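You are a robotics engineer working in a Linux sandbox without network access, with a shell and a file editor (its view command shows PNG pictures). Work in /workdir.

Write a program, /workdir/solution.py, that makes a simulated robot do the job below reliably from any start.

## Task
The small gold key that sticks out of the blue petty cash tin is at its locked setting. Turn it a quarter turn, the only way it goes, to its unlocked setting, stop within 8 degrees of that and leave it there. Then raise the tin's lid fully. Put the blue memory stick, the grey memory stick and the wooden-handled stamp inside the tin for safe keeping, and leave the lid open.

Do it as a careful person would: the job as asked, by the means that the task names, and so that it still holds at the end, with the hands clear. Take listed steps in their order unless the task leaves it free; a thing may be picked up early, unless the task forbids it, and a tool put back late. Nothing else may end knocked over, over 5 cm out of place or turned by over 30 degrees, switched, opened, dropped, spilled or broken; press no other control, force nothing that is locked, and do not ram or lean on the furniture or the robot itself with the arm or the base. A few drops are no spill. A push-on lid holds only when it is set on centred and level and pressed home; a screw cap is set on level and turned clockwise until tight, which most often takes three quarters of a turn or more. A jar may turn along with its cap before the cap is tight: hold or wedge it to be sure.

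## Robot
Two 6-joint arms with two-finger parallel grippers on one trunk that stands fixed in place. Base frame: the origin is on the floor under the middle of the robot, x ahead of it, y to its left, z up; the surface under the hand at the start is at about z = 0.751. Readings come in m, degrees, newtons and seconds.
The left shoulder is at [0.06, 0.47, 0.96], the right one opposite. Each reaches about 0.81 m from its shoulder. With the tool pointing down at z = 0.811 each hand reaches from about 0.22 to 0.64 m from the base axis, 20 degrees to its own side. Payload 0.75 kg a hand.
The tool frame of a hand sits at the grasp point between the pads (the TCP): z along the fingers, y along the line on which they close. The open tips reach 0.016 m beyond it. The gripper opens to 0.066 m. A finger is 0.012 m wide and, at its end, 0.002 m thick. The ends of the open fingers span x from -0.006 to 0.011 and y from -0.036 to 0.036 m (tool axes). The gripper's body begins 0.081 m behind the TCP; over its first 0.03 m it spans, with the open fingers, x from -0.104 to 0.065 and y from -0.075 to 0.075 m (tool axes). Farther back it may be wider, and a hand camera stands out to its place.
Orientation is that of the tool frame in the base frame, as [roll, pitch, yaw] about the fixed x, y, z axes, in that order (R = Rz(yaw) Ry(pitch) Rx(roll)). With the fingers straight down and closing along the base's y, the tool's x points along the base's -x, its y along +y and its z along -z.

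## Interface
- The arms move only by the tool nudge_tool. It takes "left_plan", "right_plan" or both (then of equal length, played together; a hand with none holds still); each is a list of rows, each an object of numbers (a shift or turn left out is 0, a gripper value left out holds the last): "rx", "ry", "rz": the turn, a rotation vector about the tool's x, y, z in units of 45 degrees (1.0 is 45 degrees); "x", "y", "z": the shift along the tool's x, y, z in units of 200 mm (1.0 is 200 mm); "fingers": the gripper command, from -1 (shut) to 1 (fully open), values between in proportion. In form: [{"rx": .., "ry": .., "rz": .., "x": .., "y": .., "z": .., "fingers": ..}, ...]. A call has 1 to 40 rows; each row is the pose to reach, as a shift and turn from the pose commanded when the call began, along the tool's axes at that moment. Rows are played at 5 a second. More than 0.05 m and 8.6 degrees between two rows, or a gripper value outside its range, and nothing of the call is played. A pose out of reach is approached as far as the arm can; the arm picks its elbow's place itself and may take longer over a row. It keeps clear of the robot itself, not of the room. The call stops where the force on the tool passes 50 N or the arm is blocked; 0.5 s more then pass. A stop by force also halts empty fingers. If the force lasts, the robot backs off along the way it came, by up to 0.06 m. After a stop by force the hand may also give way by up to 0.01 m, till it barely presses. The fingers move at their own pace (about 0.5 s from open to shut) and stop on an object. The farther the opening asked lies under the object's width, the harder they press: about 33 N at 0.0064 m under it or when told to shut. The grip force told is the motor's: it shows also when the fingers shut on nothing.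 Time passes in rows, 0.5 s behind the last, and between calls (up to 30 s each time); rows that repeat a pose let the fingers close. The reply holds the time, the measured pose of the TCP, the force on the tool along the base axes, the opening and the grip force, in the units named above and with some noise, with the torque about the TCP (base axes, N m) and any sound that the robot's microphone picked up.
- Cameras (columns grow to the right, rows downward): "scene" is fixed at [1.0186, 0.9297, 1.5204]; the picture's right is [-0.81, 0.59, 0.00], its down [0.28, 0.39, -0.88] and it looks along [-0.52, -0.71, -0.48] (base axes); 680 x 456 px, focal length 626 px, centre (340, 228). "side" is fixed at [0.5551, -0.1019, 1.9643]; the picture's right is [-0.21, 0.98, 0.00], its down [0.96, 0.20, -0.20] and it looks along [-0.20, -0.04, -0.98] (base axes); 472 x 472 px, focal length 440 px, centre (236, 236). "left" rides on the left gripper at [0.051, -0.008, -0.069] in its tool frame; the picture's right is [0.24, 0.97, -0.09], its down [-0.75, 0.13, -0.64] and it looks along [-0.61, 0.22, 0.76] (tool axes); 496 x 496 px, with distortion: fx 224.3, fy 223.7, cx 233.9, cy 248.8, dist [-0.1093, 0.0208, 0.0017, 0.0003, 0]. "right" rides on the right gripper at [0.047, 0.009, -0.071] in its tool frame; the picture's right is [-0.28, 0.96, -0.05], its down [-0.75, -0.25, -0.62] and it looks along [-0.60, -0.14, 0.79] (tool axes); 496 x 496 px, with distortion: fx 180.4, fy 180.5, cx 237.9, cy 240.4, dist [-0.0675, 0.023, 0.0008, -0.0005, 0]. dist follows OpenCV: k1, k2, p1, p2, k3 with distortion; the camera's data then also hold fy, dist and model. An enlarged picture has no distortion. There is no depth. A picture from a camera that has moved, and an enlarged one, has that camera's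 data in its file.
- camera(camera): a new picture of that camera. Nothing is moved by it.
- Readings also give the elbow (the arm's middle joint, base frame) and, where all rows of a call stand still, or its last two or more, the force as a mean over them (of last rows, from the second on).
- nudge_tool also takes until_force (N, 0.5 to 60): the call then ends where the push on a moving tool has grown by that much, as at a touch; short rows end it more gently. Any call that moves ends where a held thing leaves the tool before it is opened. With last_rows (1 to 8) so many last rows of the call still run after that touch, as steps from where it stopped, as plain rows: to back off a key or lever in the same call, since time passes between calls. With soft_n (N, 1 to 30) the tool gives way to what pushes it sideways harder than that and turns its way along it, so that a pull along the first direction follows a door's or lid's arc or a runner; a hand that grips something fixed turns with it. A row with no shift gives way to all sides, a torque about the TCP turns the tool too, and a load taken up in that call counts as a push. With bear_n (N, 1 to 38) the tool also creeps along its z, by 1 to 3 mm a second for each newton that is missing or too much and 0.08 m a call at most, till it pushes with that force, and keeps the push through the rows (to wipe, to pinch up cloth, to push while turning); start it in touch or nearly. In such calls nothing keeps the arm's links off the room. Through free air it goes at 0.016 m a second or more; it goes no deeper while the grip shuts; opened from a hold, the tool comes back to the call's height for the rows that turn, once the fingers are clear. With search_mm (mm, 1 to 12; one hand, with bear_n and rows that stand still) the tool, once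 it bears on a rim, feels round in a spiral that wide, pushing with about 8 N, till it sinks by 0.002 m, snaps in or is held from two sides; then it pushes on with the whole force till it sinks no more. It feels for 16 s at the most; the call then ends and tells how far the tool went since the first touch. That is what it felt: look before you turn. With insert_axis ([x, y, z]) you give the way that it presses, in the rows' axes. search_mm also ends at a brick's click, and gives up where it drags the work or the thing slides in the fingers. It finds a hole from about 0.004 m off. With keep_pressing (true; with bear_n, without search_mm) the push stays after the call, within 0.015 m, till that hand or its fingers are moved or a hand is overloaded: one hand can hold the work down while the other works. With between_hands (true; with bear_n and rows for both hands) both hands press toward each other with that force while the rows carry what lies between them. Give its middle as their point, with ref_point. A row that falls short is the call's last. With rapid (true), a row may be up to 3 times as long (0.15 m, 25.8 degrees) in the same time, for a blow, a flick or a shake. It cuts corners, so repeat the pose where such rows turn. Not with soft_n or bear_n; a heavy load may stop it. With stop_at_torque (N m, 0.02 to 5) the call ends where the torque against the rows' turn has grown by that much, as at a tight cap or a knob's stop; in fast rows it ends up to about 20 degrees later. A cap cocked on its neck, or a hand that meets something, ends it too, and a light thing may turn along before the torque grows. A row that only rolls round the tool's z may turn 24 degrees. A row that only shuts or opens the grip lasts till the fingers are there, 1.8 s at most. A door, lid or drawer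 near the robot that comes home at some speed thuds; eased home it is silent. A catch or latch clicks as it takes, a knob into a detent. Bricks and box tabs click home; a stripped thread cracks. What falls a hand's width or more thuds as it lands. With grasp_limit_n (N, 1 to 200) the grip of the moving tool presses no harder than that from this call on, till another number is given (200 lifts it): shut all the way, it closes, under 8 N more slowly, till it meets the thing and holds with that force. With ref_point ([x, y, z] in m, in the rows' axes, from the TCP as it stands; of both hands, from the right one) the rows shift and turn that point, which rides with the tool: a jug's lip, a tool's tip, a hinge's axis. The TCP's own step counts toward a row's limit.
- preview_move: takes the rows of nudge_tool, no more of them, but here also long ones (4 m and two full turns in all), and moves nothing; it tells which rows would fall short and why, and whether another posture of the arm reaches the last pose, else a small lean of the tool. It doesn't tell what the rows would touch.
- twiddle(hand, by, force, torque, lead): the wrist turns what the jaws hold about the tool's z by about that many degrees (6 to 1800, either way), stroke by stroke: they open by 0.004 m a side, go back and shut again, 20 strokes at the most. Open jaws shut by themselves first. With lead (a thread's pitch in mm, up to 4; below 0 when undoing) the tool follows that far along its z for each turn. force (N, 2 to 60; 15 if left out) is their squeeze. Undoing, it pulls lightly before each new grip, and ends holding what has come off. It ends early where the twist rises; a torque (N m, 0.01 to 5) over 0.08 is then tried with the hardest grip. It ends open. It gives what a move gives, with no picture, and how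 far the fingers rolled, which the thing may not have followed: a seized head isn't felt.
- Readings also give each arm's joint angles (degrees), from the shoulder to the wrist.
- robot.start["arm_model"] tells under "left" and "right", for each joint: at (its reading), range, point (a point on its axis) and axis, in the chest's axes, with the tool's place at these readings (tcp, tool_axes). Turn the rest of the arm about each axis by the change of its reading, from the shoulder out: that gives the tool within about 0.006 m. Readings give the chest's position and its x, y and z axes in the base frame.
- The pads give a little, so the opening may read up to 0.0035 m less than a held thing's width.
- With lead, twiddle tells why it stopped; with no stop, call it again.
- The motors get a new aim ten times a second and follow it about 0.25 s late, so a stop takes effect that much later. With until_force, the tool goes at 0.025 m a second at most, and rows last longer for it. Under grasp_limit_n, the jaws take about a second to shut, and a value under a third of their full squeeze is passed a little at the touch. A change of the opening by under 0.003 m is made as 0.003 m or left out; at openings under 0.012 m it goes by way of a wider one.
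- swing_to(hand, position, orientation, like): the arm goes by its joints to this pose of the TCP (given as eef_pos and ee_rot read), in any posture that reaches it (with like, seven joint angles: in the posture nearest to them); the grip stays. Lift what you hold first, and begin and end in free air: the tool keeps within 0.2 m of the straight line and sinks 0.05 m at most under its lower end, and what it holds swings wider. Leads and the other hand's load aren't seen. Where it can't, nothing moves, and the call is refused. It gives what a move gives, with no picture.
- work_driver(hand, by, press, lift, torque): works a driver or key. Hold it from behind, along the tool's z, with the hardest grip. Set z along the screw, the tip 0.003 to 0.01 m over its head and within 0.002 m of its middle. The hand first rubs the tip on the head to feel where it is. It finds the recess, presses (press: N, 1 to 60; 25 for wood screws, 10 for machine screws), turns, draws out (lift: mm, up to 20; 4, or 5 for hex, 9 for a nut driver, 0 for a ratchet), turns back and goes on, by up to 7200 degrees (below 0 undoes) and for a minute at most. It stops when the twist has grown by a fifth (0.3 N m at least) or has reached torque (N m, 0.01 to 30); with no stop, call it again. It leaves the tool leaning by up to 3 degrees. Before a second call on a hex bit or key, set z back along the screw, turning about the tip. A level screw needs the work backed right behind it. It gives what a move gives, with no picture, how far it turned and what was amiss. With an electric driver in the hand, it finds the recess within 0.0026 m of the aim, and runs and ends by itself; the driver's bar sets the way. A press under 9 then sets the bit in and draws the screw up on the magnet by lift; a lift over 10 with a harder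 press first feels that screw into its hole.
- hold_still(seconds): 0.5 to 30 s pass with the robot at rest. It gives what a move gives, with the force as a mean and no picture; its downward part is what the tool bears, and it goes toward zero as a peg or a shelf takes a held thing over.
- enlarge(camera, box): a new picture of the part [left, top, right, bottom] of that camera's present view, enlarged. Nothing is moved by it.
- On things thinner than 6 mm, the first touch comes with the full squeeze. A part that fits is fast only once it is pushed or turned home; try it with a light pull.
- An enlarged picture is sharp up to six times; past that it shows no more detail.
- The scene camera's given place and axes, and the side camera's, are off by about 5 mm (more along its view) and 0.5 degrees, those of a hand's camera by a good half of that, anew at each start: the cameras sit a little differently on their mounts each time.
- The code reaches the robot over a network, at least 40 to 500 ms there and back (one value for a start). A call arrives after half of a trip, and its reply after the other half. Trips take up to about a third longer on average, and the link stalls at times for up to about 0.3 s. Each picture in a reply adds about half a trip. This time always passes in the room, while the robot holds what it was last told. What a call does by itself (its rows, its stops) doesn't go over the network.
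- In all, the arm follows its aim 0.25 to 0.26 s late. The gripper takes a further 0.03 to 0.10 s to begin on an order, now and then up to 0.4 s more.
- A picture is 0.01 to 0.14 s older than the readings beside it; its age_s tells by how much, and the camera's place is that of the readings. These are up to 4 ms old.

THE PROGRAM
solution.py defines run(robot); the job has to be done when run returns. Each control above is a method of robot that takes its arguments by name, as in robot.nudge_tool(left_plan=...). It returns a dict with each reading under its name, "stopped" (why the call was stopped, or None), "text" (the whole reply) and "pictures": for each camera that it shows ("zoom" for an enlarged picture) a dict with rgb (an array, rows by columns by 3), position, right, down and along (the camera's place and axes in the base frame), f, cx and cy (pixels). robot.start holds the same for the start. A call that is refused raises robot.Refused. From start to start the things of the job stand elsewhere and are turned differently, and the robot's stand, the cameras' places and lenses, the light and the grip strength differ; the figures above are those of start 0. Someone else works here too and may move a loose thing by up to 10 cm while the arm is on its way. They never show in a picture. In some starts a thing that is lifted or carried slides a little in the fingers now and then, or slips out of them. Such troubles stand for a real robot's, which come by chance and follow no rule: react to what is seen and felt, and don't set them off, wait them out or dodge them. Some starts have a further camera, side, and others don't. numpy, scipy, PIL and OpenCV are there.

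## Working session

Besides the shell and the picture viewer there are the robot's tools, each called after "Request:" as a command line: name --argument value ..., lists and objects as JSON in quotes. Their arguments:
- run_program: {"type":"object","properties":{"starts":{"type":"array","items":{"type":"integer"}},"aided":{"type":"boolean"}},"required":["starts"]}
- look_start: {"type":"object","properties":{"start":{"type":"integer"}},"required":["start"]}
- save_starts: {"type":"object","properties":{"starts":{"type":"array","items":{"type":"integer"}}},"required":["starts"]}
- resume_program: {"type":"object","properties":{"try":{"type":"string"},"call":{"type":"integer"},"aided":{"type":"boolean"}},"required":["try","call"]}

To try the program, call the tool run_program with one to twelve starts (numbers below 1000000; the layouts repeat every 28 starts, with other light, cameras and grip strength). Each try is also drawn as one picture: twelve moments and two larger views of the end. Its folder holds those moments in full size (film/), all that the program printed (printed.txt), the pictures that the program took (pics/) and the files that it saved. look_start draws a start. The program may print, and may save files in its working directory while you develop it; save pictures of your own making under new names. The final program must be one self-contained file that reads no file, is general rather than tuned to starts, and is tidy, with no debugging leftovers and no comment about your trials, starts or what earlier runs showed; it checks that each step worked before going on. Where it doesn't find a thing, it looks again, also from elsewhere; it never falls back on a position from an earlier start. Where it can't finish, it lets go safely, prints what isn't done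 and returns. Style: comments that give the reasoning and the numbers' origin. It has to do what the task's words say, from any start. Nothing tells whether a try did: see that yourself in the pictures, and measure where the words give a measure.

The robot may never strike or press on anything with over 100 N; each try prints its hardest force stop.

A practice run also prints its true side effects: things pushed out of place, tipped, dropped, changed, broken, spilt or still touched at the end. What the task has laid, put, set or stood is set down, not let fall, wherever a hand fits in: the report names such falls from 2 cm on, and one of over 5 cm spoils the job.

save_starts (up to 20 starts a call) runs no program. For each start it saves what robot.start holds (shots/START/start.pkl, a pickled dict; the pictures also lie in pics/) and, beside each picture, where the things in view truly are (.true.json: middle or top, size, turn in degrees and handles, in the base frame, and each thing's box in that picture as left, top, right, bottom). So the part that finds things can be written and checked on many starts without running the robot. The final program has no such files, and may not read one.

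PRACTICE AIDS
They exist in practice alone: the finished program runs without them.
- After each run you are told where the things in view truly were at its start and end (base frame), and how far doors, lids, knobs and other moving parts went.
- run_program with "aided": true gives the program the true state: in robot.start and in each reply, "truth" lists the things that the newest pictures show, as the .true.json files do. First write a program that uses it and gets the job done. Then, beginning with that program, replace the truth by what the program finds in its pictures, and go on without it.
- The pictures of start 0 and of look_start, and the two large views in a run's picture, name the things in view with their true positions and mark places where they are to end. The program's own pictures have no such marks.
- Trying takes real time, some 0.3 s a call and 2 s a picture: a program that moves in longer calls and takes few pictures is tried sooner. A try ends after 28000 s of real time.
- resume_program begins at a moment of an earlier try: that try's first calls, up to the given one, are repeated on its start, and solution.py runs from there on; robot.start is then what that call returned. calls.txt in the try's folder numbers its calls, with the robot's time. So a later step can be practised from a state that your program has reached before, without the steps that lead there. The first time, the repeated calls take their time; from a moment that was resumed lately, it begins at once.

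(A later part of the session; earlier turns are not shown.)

Request:
run_program --starts '[131,132,133,134,135,136,137,138,139]' --aided false

```text
start 131: the program ran to its end; ended at 180 s after 115 calls; force stops 0; side effects: none; picture: runs/054_start131/film.png
truly, at the start (base frame, m): petty cash tin lock middle [0.486, 0.067, 0.884], turned to 0.0 degrees (shut 0.0, open 90.0); petty cash tin lid middle [0.473, -0.003, 0.925], turned to -0.0 degrees (shut 0.0, open 105.0); backup memory stick middle [0.344, 0.163, 0.749], turned 85.0 degrees; archive memory stick middle [0.654, 0.128, 0.749], turned 85.0 degrees; petty cash tin middle [0.472, -0.005, 0.876], turned 170.0 degrees; paid stamp middle [0.33, 0.229, 0.784], turned -82.0 degrees; laptop lid middle [0.39, -0.631, 0.871], turned to 116.3 degrees (shut 0.0, open 116.0); petty cash key middle [0.488, 0.084, 0.882], turned 170.0 degrees
truly, at the end (base frame, m): petty cash tin lock middle [0.484, 0.065, 0.881], turned to 90.0 degrees (shut 0.0, open 90.0); petty cash tin lid middle [0.445, -0.135, 0.983], turned to 105.0 degrees (shut 0.0, open 105.0); backup memory stick middle [0.485, -0.028, 0.859], turned -146.0 degrees; archive memory stick middle [0.445, -0.035, 0.859], turned 21.0 degrees; petty cash tin middle [0.469, -0.007, 0.876], turned 169.0 degrees; paid stamp middle [0.393, -0.013, 0.894], turned -81.0 degrees; petty cash key middle [0.485, 0.083, 0.882], turned 6.0 degrees; lid middle [0.783, 0.159, 0.955], turned 138.0 degrees; coin middle [0.504, -0.035, 0.854], turned 92.0 degrees; laptop lid middle [0.39, -0.631, 0.871], turned to 116.3 degrees (shut 0.0, open 116.0); ream of paper middle [0.453, -0.052, 0.823], turned 176.0 degrees; water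 bottle middle [0.783, 0.159, 0.852], turned 138.0 degrees; ream of paper middle [0.446, -0.048, 0.771], turned 175.0 degrees
truly, parts that move: petty cash tin lock turns from 0 (shut) to 90 (open) degrees: 0 at the start, 0 to 90 on the way, 90 at the end; petty cash tin lid turns from 0 (shut) to 105 (open) degrees: -0 at the start, -0 to 105 on the way, 105 at the end; laptop lid turns from 0 (shut) to 116 (open) degrees: 116.3 at the start, 116.3 to 116.3 on the way, 116.3 at the end

start 132: the program ran to its end; ended at 231 s after 125 calls; force stops 0; side effects: none; picture: runs/054_start132/film.png
truly, at the start (base frame, m): petty cash tin lock middle [0.531, 0.118, 0.892], turned to 0.0 degrees (shut 0.0, open 90.0); petty cash tin lid middle [0.532, 0.047, 0.934], turned to -0.0 degrees (shut 0.0, open 105.0); backup memory stick middle [0.417, 0.242, 0.758], turned 97.0 degrees; archive memory stick middle [0.664, 0.256, 0.758], turned 96.0 degrees; petty cash tin middle [0.532, 0.045, 0.884], turned -179.0 degrees; paid stamp middle [0.329, 0.313, 0.793], turned 58.0 degrees; petty cash key middle [0.53, 0.136, 0.891], turned -179.0 degrees; laptop lid middle [0.582, -0.543, 0.879], turned to 116.3 degrees (shut 0.0, open 116.0)
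truly, at the end (base frame, m): petty cash tin lock middle [0.53, 0.113, 0.89], turned to 88.8 degrees (shut 0.0, open 90.0); petty cash tin lid middle [0.534, -0.09, 0.992], turned to 105.0 degrees (shut 0.0, open 105.0); backup memory stick middle [0.516, 0.039, 0.867], turned 27.0 degrees; archive memory stick middle [0.566, 0.027, 0.868], turned 50.0 degrees; petty cash tin middle [0.53, 0.04, 0.884], turned -178.0 degrees; paid stamp middle [0.463, 0.034, 0.903], turned 86.0 degrees; petty cash key middle [0.527, 0.131, 0.891], turned 10.0 degrees; lid middle [0.789, 0.366, 0.964], turned 96.0 degrees; ream of paper middle [0.53, 0.04, 0.832], turned -173.0 degrees; ream of paper middle [0.53, 0.04, 0.78], turned -174.0 degrees; water bottle middle [0.789, 0.366, 0.86], turned 96.0 degrees; laptop lid middle [0.582, -0.543, 0.879], turned to 116.3 degrees (shut 0.0, open 116.0); pen pot middle [0.777, 0.173, 0.806], turned -161.0 degrees
truly, parts that move: petty cash tin lock turns from 0 (shut) to 90 (open) degrees: 0 at the start, 0 to 90 on the way, 88.8 at the end; petty cash tin lid turns from 0 (shut) to 105 (open) degrees: -0 at the start, -0 to 105 on the way, 105 at the end; laptop lid turns from 0 (shut) to 116 (open) degrees: 116.3 at the start, 116.3 to 116.3 on the way, 116.3 at the end

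start 133: the program ran to its end; ended at 197 s after 125 calls; force stops 0; side effects: none; picture: runs/054_start133/film.png
truly, at the start (base frame, m): petty cash tin lock middle [0.507, 0.09, 0.883], turned to 0.0 degrees (shut 0.0, open 90.0); petty cash tin lid middle [0.503, 0.019, 0.925], turned to -0.0 degrees (shut 0.0, open 105.0); backup memory stick middle [0.425, 0.208, 0.749], turned 86.0 degrees; archive memory stick middle [0.698, 0.201, 0.749], turned 82.0 degrees; petty cash tin middle [0.503, 0.017, 0.875], turned 177.0 degrees; paid stamp middle [0.302, 0.32, 0.784], turned -98.0 degrees; laptop lid middle [0.444, -0.59, 0.871], turned to 116.3 degrees (shut 0.0, open 116.0); petty cash key middle [0.507, 0.108, 0.882], turned 177.0 degrees
truly, at the end (base frame, m): petty cash tin lock middle [0.506, 0.086, 0.881], turned to 90.0 degrees (shut 0.0, open 90.0); petty cash tin lid middle [0.497, -0.118, 0.983], turned to 105.0 degrees (shut 0.0, open 105.0); backup memory stick middle [0.501, -0.005, 0.858], turned -115.0 degrees; cash box top [0.502, 0.012, 0.853], turned 178.0 degrees; archive memory stick middle [0.537, 0.007, 0.859], turned 64.0 degrees; petty cash tin middle [0.502, 0.012, 0.875], turned 178.0 degrees; paid stamp middle [0.428, 0.013, 0.894], turned -74.0 degrees; petty cash key middle [0.505, 0.103, 0.882], turned 1.0 degrees; coin middle [0.452, -0.008, 0.854], turned -166.0 degrees; laptop lid middle [0.444, -0.59, 0.871], turned to 116.3 degrees (shut 0.0, open 116.0); coin middle [0.572, -0.015, 0.854], turned 53.0 degrees; ream of paper middle [0.506, -0.007, 0.823], turned 177.0 degrees; ream of paper middle [0.505, -0.007, 0.771], turned 175.0 degrees; lid middle [0.878, 0.222, 0.955], turned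 91.0 degrees
truly, parts that move: petty cash tin lock turns from 0 (shut) to 90 (open) degrees: 0 at the start, 0 to 90 on the way, 90 at the end; petty cash tin lid turns from 0 (shut) to 105 (open) degrees: -0 at the start, -0 to 105 on the way, 105 at the end; laptop lid turns from 0 (shut) to 116 (open) degrees: 116.3 at the start, 116.3 to 116.3 on the way, 116.3 at the end

start 134: the program ran to its end; ended at 204 s after 116 calls; force stops 0; side effects: none; picture: runs/054_start134/film.png
truly, at the start (base frame, m): petty cash tin lock middle [0.495, 0.075, 0.885], turned to 0.0 degrees (shut 0.0, open 90.0); petty cash tin lid middle [0.483, 0.005, 0.927], turned to -0.0 degrees (shut 0.0, open 105.0); backup memory stick middle [0.387, 0.142, 0.751], turned 80.0 degrees; archive memory stick middle [0.657, 0.149, 0.751], turned 91.0 degrees; petty cash tin middle [0.482, 0.003, 0.877], turned 171.0 degrees; paid stamp middle [0.336, 0.257, 0.786], turned 23.0 degrees; laptop lid middle [0.42, -0.63, 0.872], turned to 116.3 degrees (shut 0.0, open 116.0); petty cash key middle [0.497, 0.093, 0.884], turned 171.0 degrees
truly, at the end (base frame, m): petty cash tin lock middle [0.495, 0.07, 0.883], turned to 90.0 degrees (shut 0.0, open 90.0); petty cash tin lid middle [0.459, -0.13, 0.985], turned to 105.0 degrees (shut 0.0, open 105.0); backup memory stick middle [0.475, -0.033, 0.861], turned 42.0 degrees; cash box top [0.481, -0.002, 0.855], turned 170.0 degrees; archive memory stick middle [0.497, -0.01, 0.86], turned 64.0 degrees; petty cash tin middle [0.481, -0.002, 0.877], turned 170.0 degrees; paid stamp middle [0.422, 0.018, 0.896], turned -33.0 degrees; petty cash key middle [0.496, 0.087, 0.884], turned -5.0 degrees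; coin middle [0.519, -0.033, 0.856], turned 93.0 degrees; laptop lid middle [0.42, -0.63, 0.872], turned to 116.3 degrees (shut 0.0, open 116.0); coin middle [0.547, -0.041, 0.856], turned 45.0 degrees; ream of paper middle [0.472, -0.047, 0.825], turned 178.0 degrees; lid middle [0.87, 0.232, 0.957], turned 81.0 degrees; ream of paper middle [0.472, -0.047, 0.773], turned 176.0 degrees
truly, parts that move: petty cash tin lock turns from 0 (shut) to 90 (open) degrees: 0 at the start, 0 to 90 on the way, 90 at the end; petty cash tin lid turns from 0 (shut) to 105 (open) degrees: -0 at the start, -0 to 105 on the way, 105 at the end; laptop lid turns from 0 (shut) to 116 (open) degrees: 116.3 at the start, 116.3 to 116.3 on the way, 116.3 at the end; calculator divide key slides from 0 (shut) to 2 (open) mm: -0 at the start, -0 to -0 on the way, -0 at the end; calculator power-off key slides from 0 (shut) to 2 (open) mm: -0 at the start, -0 to -0 on the way, -0 at the end; calculator root key slides from 0 (shut) to 2 (open) mm: -0 at the start, -0 to -0 on the way, -0 at the end

start 135: the program ran to its end; ended at 170 s after 116 calls; force stops 0; side effects: none; picture: runs/054_start135/film.png
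truly, at the start (base frame, m): petty cash tin lock middle [0.475, 0.123, 0.894], turned to 0.0 degrees (shut 0.0, open 90.0); petty cash tin lid middle [0.482, 0.053, 0.936], turned to -0.0 degrees (shut 0.0, open 105.0); backup memory stick middle [0.36, 0.204, 0.759], turned 97.0 degrees; archive memory stick middle [0.638, 0.209, 0.759], turned 93.0 degrees; petty cash tin middle [0.482, 0.05, 0.886], turned -174.0 degrees; paid stamp middle [0.299, 0.275, 0.794], turned -129.0 degrees; petty cash key middle [0.472, 0.141, 0.892], turned -174.0 degrees; laptop lid middle [0.555, -0.568, 0.881], turned to 116.3 degrees (shut 0.0, open 116.0)
truly, at the end (base frame, m): petty cash tin lock middle [0.473, 0.117, 0.892], turned to 90.0 degrees (shut 0.0, open 90.0); petty cash tin lid middle [0.495, -0.085, 0.994], turned to 105.0 degrees (shut 0.0, open 105.0); backup memory stick middle [0.464, 0.057, 0.869], turned 46.0 degrees; archive memory stick middle [0.529, 0.045, 0.869], turned 53.0 degrees; petty cash tin middle [0.48, 0.044, 0.886], turned -173.0 degrees; paid stamp middle [0.423, 0.021, 0.905], turned 158.0 degrees; petty cash key middle [0.47, 0.135, 0.892], turned 11.0 degrees; ream of paper middle [0.497, 0.015, 0.833], turned -171.0 degrees; laptop lid middle [0.555, -0.568, 0.881], turned to 116.3 degrees (shut 0.0, open 116.0); ream of paper middle [0.497, 0.015, 0.781], turned -173.0 degrees; lid middle [0.833, 0.36, 0.965], turned 92.0 degrees; pen pot middle [0.749, 0.319, 0.807], turned 174.0 degrees
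truly, parts that move: petty cash tin lock turns from 0 (shut) to 90 (open) degrees: 0 at the start, 0 to 90 on the way, 90 at the end; petty cash tin lid turns from 0 (shut) to 105 (open) degrees: -0 at the start, -0 to 105 on the way, 105 at the end; laptop lid turns from 0 (shut) to 116 (open) degrees: 116.3 at the start, 116.3 to 116.3 on the way, 116.3 at the end; calculator power-off key slides from 0 (shut) to 2 (open) mm: -0 at the start, -0 to -0 on the way, -0 at the end

start 136: the program ran to its end; ended at 190 s after 125 calls; force stops 0; side effects: none; picture: runs/054_start136/film.png
truly, at the start (base frame, m): petty cash tin lock middle [0.492, 0.072, 0.885], turned to 0.0 degrees (shut 0.0, open 90.0); petty cash tin lid middle [0.492, 0.001, 0.927], turned to -0.0 degrees (shut 0.0, open 105.0); backup memory stick middle [0.405, 0.133, 0.75], turned 95.0 degrees; archive memory stick middle [0.657, 0.14, 0.75], turned 95.0 degrees; petty cash tin middle [0.492, -0.001, 0.877], turned -180.0 degrees; paid stamp middle [0.295, 0.083, 0.785], turned 79.0 degrees; petty cash key middle [0.492, 0.09, 0.883], turned -180.0 degrees; laptop lid middle [0.489, -0.631, 0.872], turned to 116.3 degrees (shut 0.0, open 116.0)
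truly, at the end (base frame, m): petty cash tin lock middle [0.492, 0.067, 0.883], turned to 90.0 degrees (shut 0.0, open 90.0); petty cash tin lid middle [0.49, -0.136, 0.985], turned to 105.0 degrees (shut 0.0, open 105.0); backup memory stick middle [0.471, -0.038, 0.86], turned 137.0 degrees; archive memory stick middle [0.543, -0.003, 0.859], turned 112.0 degrees; petty cash tin middle [0.49, -0.006, 0.877], turned 180.0 degrees; paid stamp middle [0.416, -0.008, 0.895], turned 63.0 degrees; petty cash key middle [0.49, 0.085, 0.883], turned 40.0 degrees; coin middle [0.442, -0.028, 0.855], turned -164.0 degrees; lid middle [0.775, 0.245, 0.956], turned 145.0 degrees; coin middle [0.531, -0.03, 0.855], turned 103.0 degrees; coin middle [0.562, -0.033, 0.855], turned 55.0 degrees; ream of paper middle [0.494, -0.045, 0.824], turned -178.0 degrees; laptop lid middle [0.489, -0.631, 0.872], turned to 116.3 degrees (shut 0.0, open 116.0); water bottle middle [0.775, 0.245, 0.853], turned 145.0 degrees; ream of paper middle [0.494, -0.045, 0.772], turned -180.0 degrees; pen pot middle [0.733, 0.02, 0.795], turned 32.0 degrees
truly, parts that move: petty cash tin lock turns from 0 (shut) to 90 (open) degrees: 0 at the start, 0 to 90 on the way, 90 at the end; petty cash tin lid turns from 0 (shut) to 105 (open) degrees: -0 at the start, -0 to 105 on the way, 105 at the end; laptop lid turns from 0 (shut) to 116 (open) degrees: 116.3 at the start, 116.3 to 116.3 on the way, 116.3 at the end

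start 137: the program ran to its end; ended at 193 s after 117 calls; force stops 0; side effects: none; picture: runs/054_start137/film.png
truly, at the start (base frame, m): petty cash tin lock middle [0.493, 0.026, 0.885], turned to 0.0 degrees (shut 0.0, open 90.0); petty cash tin lid middle [0.496, -0.044, 0.927], turned to -0.0 degrees (shut 0.0, open 105.0); backup memory stick middle [0.401, 0.114, 0.75], turned 93.0 degrees; archive memory stick middle [0.637, 0.134, 0.75], turned 95.0 degrees; petty cash tin middle [0.497, -0.047, 0.877], turned -177.0 degrees; paid stamp middle [0.291, 0.227, 0.785], turned -4.0 degrees; petty cash key middle [0.492, 0.044, 0.883], turned -177.0 degrees; ream of paper middle [0.489, -0.068, 0.824], turned -175.0 degrees
truly, at the end (base frame, m): petty cash tin lock middle [0.493, 0.024, 0.883], turned to 90.0 degrees (shut 0.0, open 90.0); petty cash tin lid middle [0.502, -0.179, 0.985], turned to 105.0 degrees (shut 0.0, open 105.0); backup memory stick middle [0.499, -0.087, 0.861], turned 66.0 degrees; cash box top [0.495, -0.049, 0.854], turned -177.0 degrees; archive memory stick middle [0.444, -0.039, 0.861], turned 27.0 degrees; petty cash tin middle [0.495, -0.049, 0.877], turned -177.0 degrees; paid stamp middle [0.481, -0.023, 0.896], turned -62.0 degrees; petty cash key middle [0.491, 0.042, 0.883], turned 6.0 degrees; coin middle [0.451, -0.027, 0.856], turned -35.0 degrees; coin middle [0.406, -0.025, 0.856], turned 12.0 degrees; coin middle [0.571, -0.012, 0.856], turned -176.0 degrees; coin middle [0.447, -0.074, 0.856], turned -160.0 degrees; coin middle [0.492, -0.076, 0.856], turned 152.0 degrees; coin middle [0.536, -0.068, 0.856], turned 106.0 degrees; coin middle [0.416, -0.081, 0.856], turned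 -113.0 degrees; coin middle [0.568, -0.072, 0.856], turned 58.0 degrees
truly, parts that move: petty cash tin lock turns from 0 (shut) to 90 (open) degrees: 0 at the start, 0 to 90 on the way, 90 at the end; petty cash tin lid turns from 0 (shut) to 105 (open) degrees: -0 at the start, -0 to 105 on the way, 105 at the end; calculator divide key slides from 0 (shut) to 2 (open) mm: -0 at the start, -0 to -0 on the way, -0 at the end; calculator power-off key slides from 0 (shut) to 2 (open) mm: -0 at the start, -0 to -0 on the way, -0 at the end; calculator times key slides from 0 (shut) to 2 (open) mm: -0 at the start, -0 to -0 on the way, -0 at the end; calculator root key slides from 0 (shut) to 2 (open) mm: -0 at the start, -0 to -0 on the way, -0 at the end; calculator memory plus key slides from 0 (shut) to 2 (open) mm: -0 at the start, -0 to -0 on the way, -0 at the end

start 138: the program ran to its end; ended at 180 s after 112 calls; force stops 0; side effects: none; picture: runs/054_start138/film.png
truly, at the start (base frame, m): petty cash tin lock middle [0.514, 0.086, 0.887], turned to 0.0 degrees (shut 0.0, open 90.0); petty cash tin lid middle [0.511, 0.015, 0.929], turned to -0.0 degrees (shut 0.0, open 105.0); backup memory stick middle [0.415, 0.162, 0.752], turned 97.0 degrees; archive memory stick middle [0.676, 0.185, 0.752], turned 93.0 degrees; petty cash tin middle [0.511, 0.012, 0.879], turned 178.0 degrees; paid stamp middle [0.294, 0.041, 0.787], turned -96.0 degrees; petty cash key middle [0.514, 0.103, 0.885], turned 178.0 degrees; laptop lid middle [0.534, -0.591, 0.874], turned to 116.3 degrees (shut 0.0, open 116.0)
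truly, at the end (base frame, m): petty cash tin lock middle [0.513, 0.085, 0.885], turned to 90.0 degrees (shut 0.0, open 90.0); petty cash tin lid middle [0.504, -0.119, 0.987], turned to 105.0 degrees (shut 0.0, open 105.0); backup memory stick middle [0.512, -0.004, 0.863], turned -140.0 degrees; archive memory stick middle [0.572, 0.006, 0.862], turned 69.0 degrees; petty cash tin middle [0.508, 0.011, 0.879], turned 178.0 degrees; paid stamp middle [0.44, 0.01, 0.898], turned -112.0 degrees; petty cash key middle [0.512, 0.102, 0.885], turned 2.0 degrees; coin middle [0.426, 0.046, 0.858], turned 6.0 degrees; coin middle [0.46, -0.008, 0.858], turned -166.0 degrees; coin middle [0.548, -0.011, 0.858], turned 100.0 degrees; ream of paper middle [0.521, -0.006, 0.826], turned -176.0 degrees; lid middle [0.837, 0.254, 0.958], turned 116.0 degrees; laptop lid middle [0.534, -0.591, 0.874], turned to 116.3 degrees (shut 0.0, open 116.0); ream of paper middle [0.521, -0.005, 0.774], turned -178.0 degrees; water bottle middle [0.837, 0.254, 0.855], turned 116.0 degrees
truly, parts that move: petty cash tin lock turns from 0 (shut) to 90 (open) degrees: 0 at the start, 0 to 90 on the way, 90 at the end; petty cash tin lid turns from 0 (shut) to 105 (open) degrees: -0 at the start, -0 to 105 on the way, 105 at the end; laptop lid turns from 0 (shut) to 116 (open) degrees: 116.3 at the start, 116.3 to 116.3 on the way, 116.3 at the end

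start 139: the program ran to its end; ended at 184 s after 116 calls; force stops 0; side effects: none; picture: runs/054_start139/film.png
truly, at the start (base frame, m): petty cash tin lock middle [0.486, -0.542, 0.897], turned to 0.0 degrees (shut 0.0, open 90.0); petty cash tin lid middle [0.486, -0.612, 0.939], turned to -0.0 degrees (shut 0.0, open 105.0); backup memory stick middle [0.421, -0.445, 0.763], turned 88.0 degrees; archive memory stick middle [0.665, -0.432, 0.763], turned 91.0 degrees; petty cash tin middle [0.486, -0.615, 0.889], turned 180.0 degrees; paid stamp middle [0.327, -0.388, 0.798], turned 83.0 degrees; petty cash key middle [0.486, -0.524, 0.896], turned 180.0 degrees
truly, at the end (base frame, m): petty cash tin lock middle [0.484, -0.545, 0.895], turned to 90.0 degrees (shut 0.0, open 90.0); petty cash tin lid middle [0.487, -0.749, 0.997], turned to 105.0 degrees (shut 0.0, open 105.0); backup memory stick middle [0.488, -0.634, 0.873], turned 75.0 degrees; cash box top [0.484, -0.619, 0.867], turned -179.0 degrees; archive memory stick middle [0.531, -0.614, 0.873], turned 71.0 degrees; petty cash tin middle [0.484, -0.619, 0.889], turned -179.0 degrees; paid stamp middle [0.411, -0.62, 0.908], turned 93.0 degrees; petty cash key middle [0.482, -0.527, 0.896], turned 1.0 degrees; coin middle [0.473, -0.588, 0.868], turned -84.0 degrees; coin middle [0.441, -0.594, 0.868], turned -37.0 degrees; coin middle [0.398, -0.591, 0.868], turned 10.0 degrees; coin middle [0.518, -0.592, 0.868], turned -131.0 degrees; coin middle [0.561, -0.585, 0.868], turned -178.0 degrees; coin middle [0.435, -0.642, 0.868], turned -162.0 degrees; coin middle [0.48, -0.645, 0.868], turned 150.0 degrees; coin middle [0.522, -0.638, 0.868], turned 103.0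 degrees
truly, parts that move: petty cash tin lock turns from 0 (shut) to 90 (open) degrees: 0 at the start, 0 to 90 on the way, 90 at the end; petty cash tin lid turns from 0 (shut) to 105 (open) degrees: -0 at the start, -0 to 105 on the way, 105 at the end; calculator equals key slides from 0 (shut) to 2 (open) mm: -0 at the start, -0 to -0 on the way, -0 at the end
```

View /workdir/runs/054_start137/film.png

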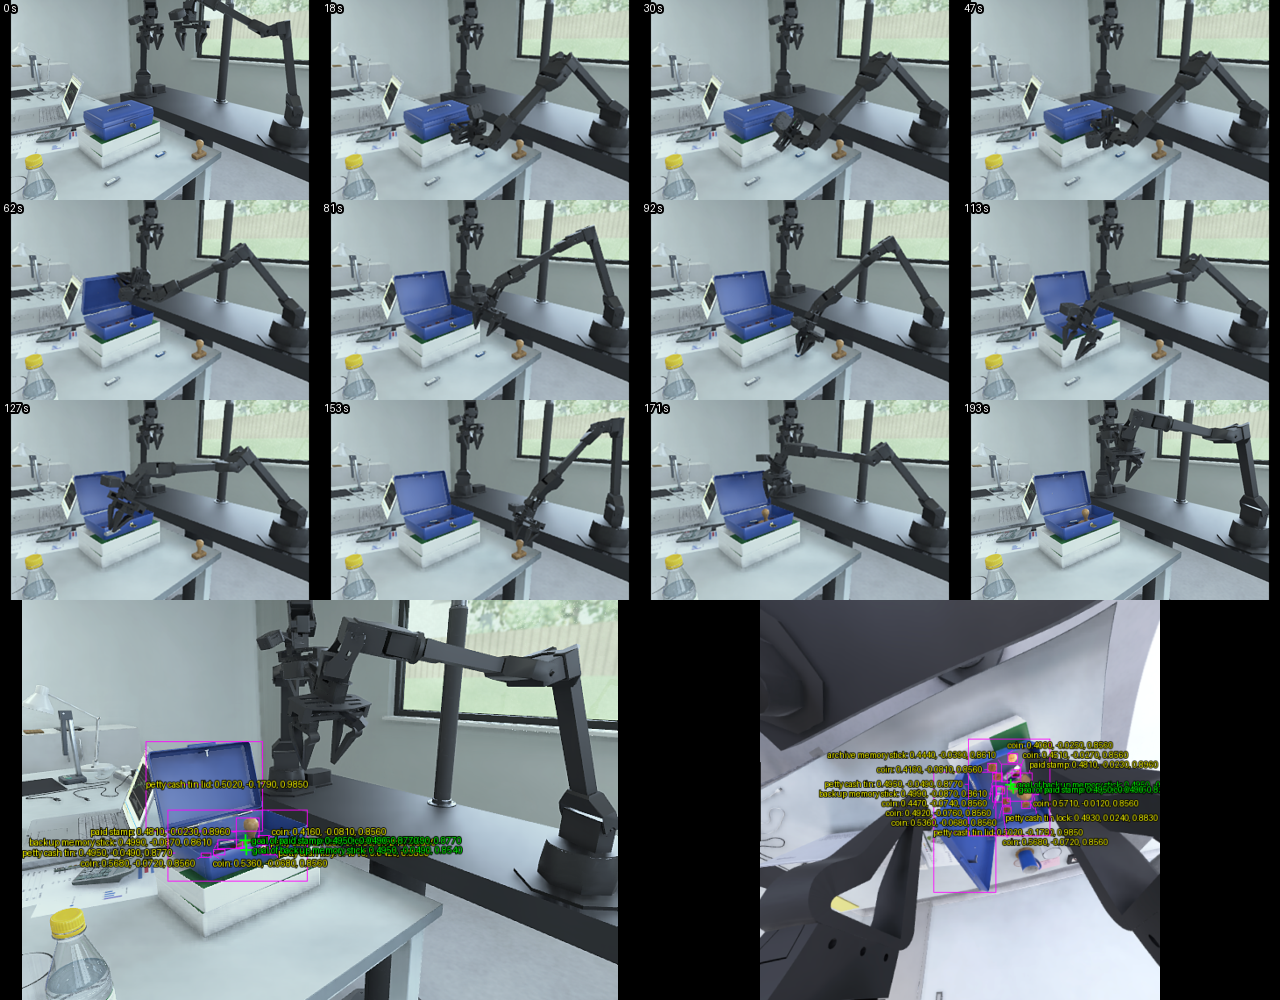

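View /workdir/runs/054_start136/film.png

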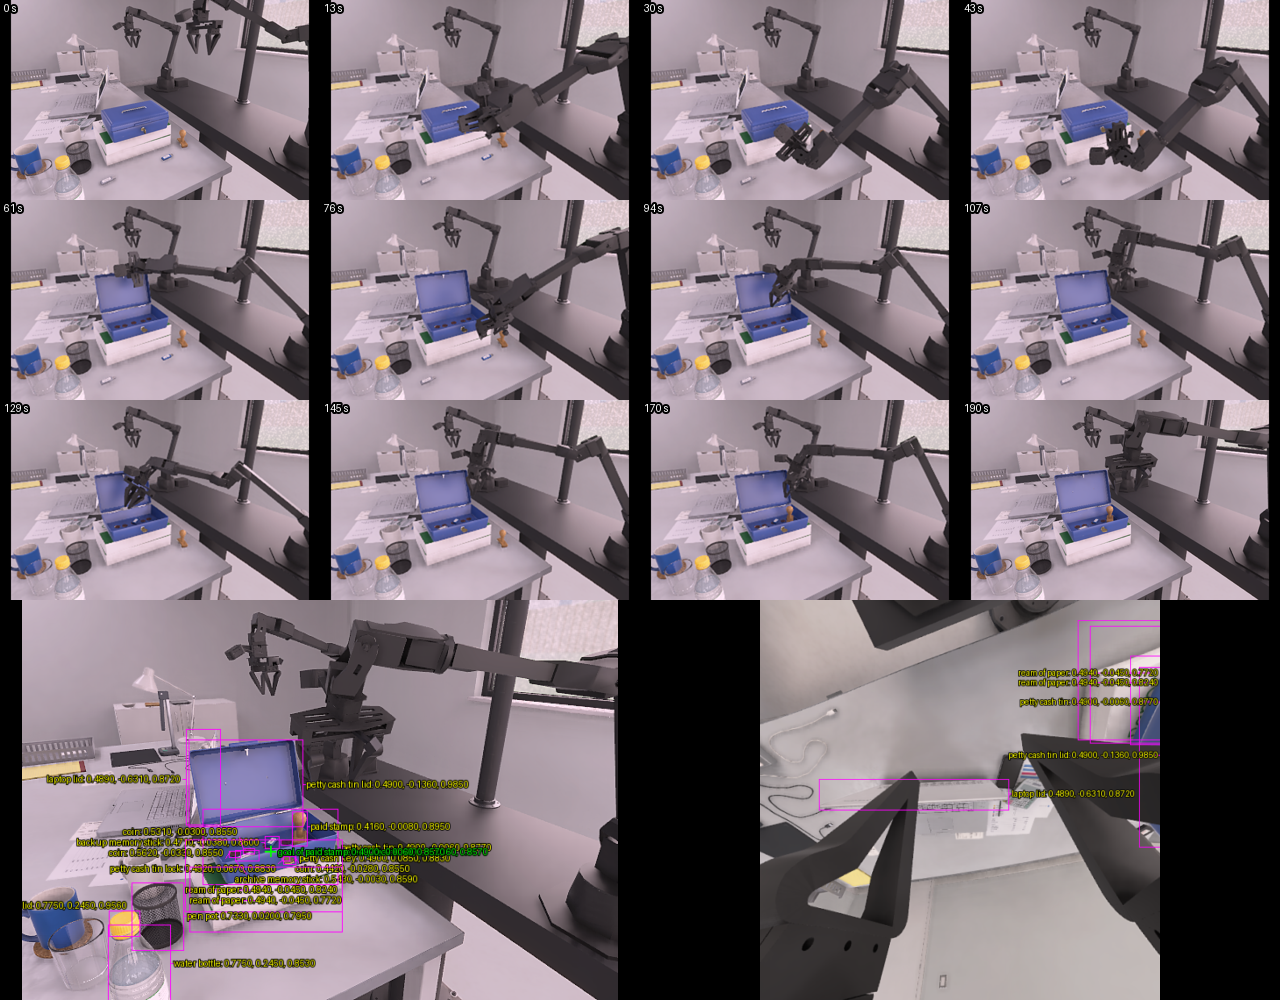

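```bash
cd /workdir; for d in runs/054_*; do echo "$d: printed $(wc -c < $d/printed.txt) bytes: $(head -c 200 $d/printed.txt)"; done; head -5 runs/054_start132/calls.txt; grep -il "thud\|left the tool" runs/054_*/calls.txt
```

```text
runs/054_start131: printed 0 bytes: 
runs/054_start132: printed 0 bytes: 
runs/054_start133: printed 0 bytes: 
runs/054_start134: printed 0 bytes: 
runs/054_start135: printed 0 bytes: 
runs/054_start136: printed 0 bytes: 
runs/054_start137: printed 0 bytes: 
runs/054_start138: printed 0 bytes: 
runs/054_start139: printed 0 bytes: 
1 0.4 s enlarge
2 1.3 s enlarge
3 2.9 s swing_to
4 7.7 s nudge_tool
5 8.1 s enlarge
```

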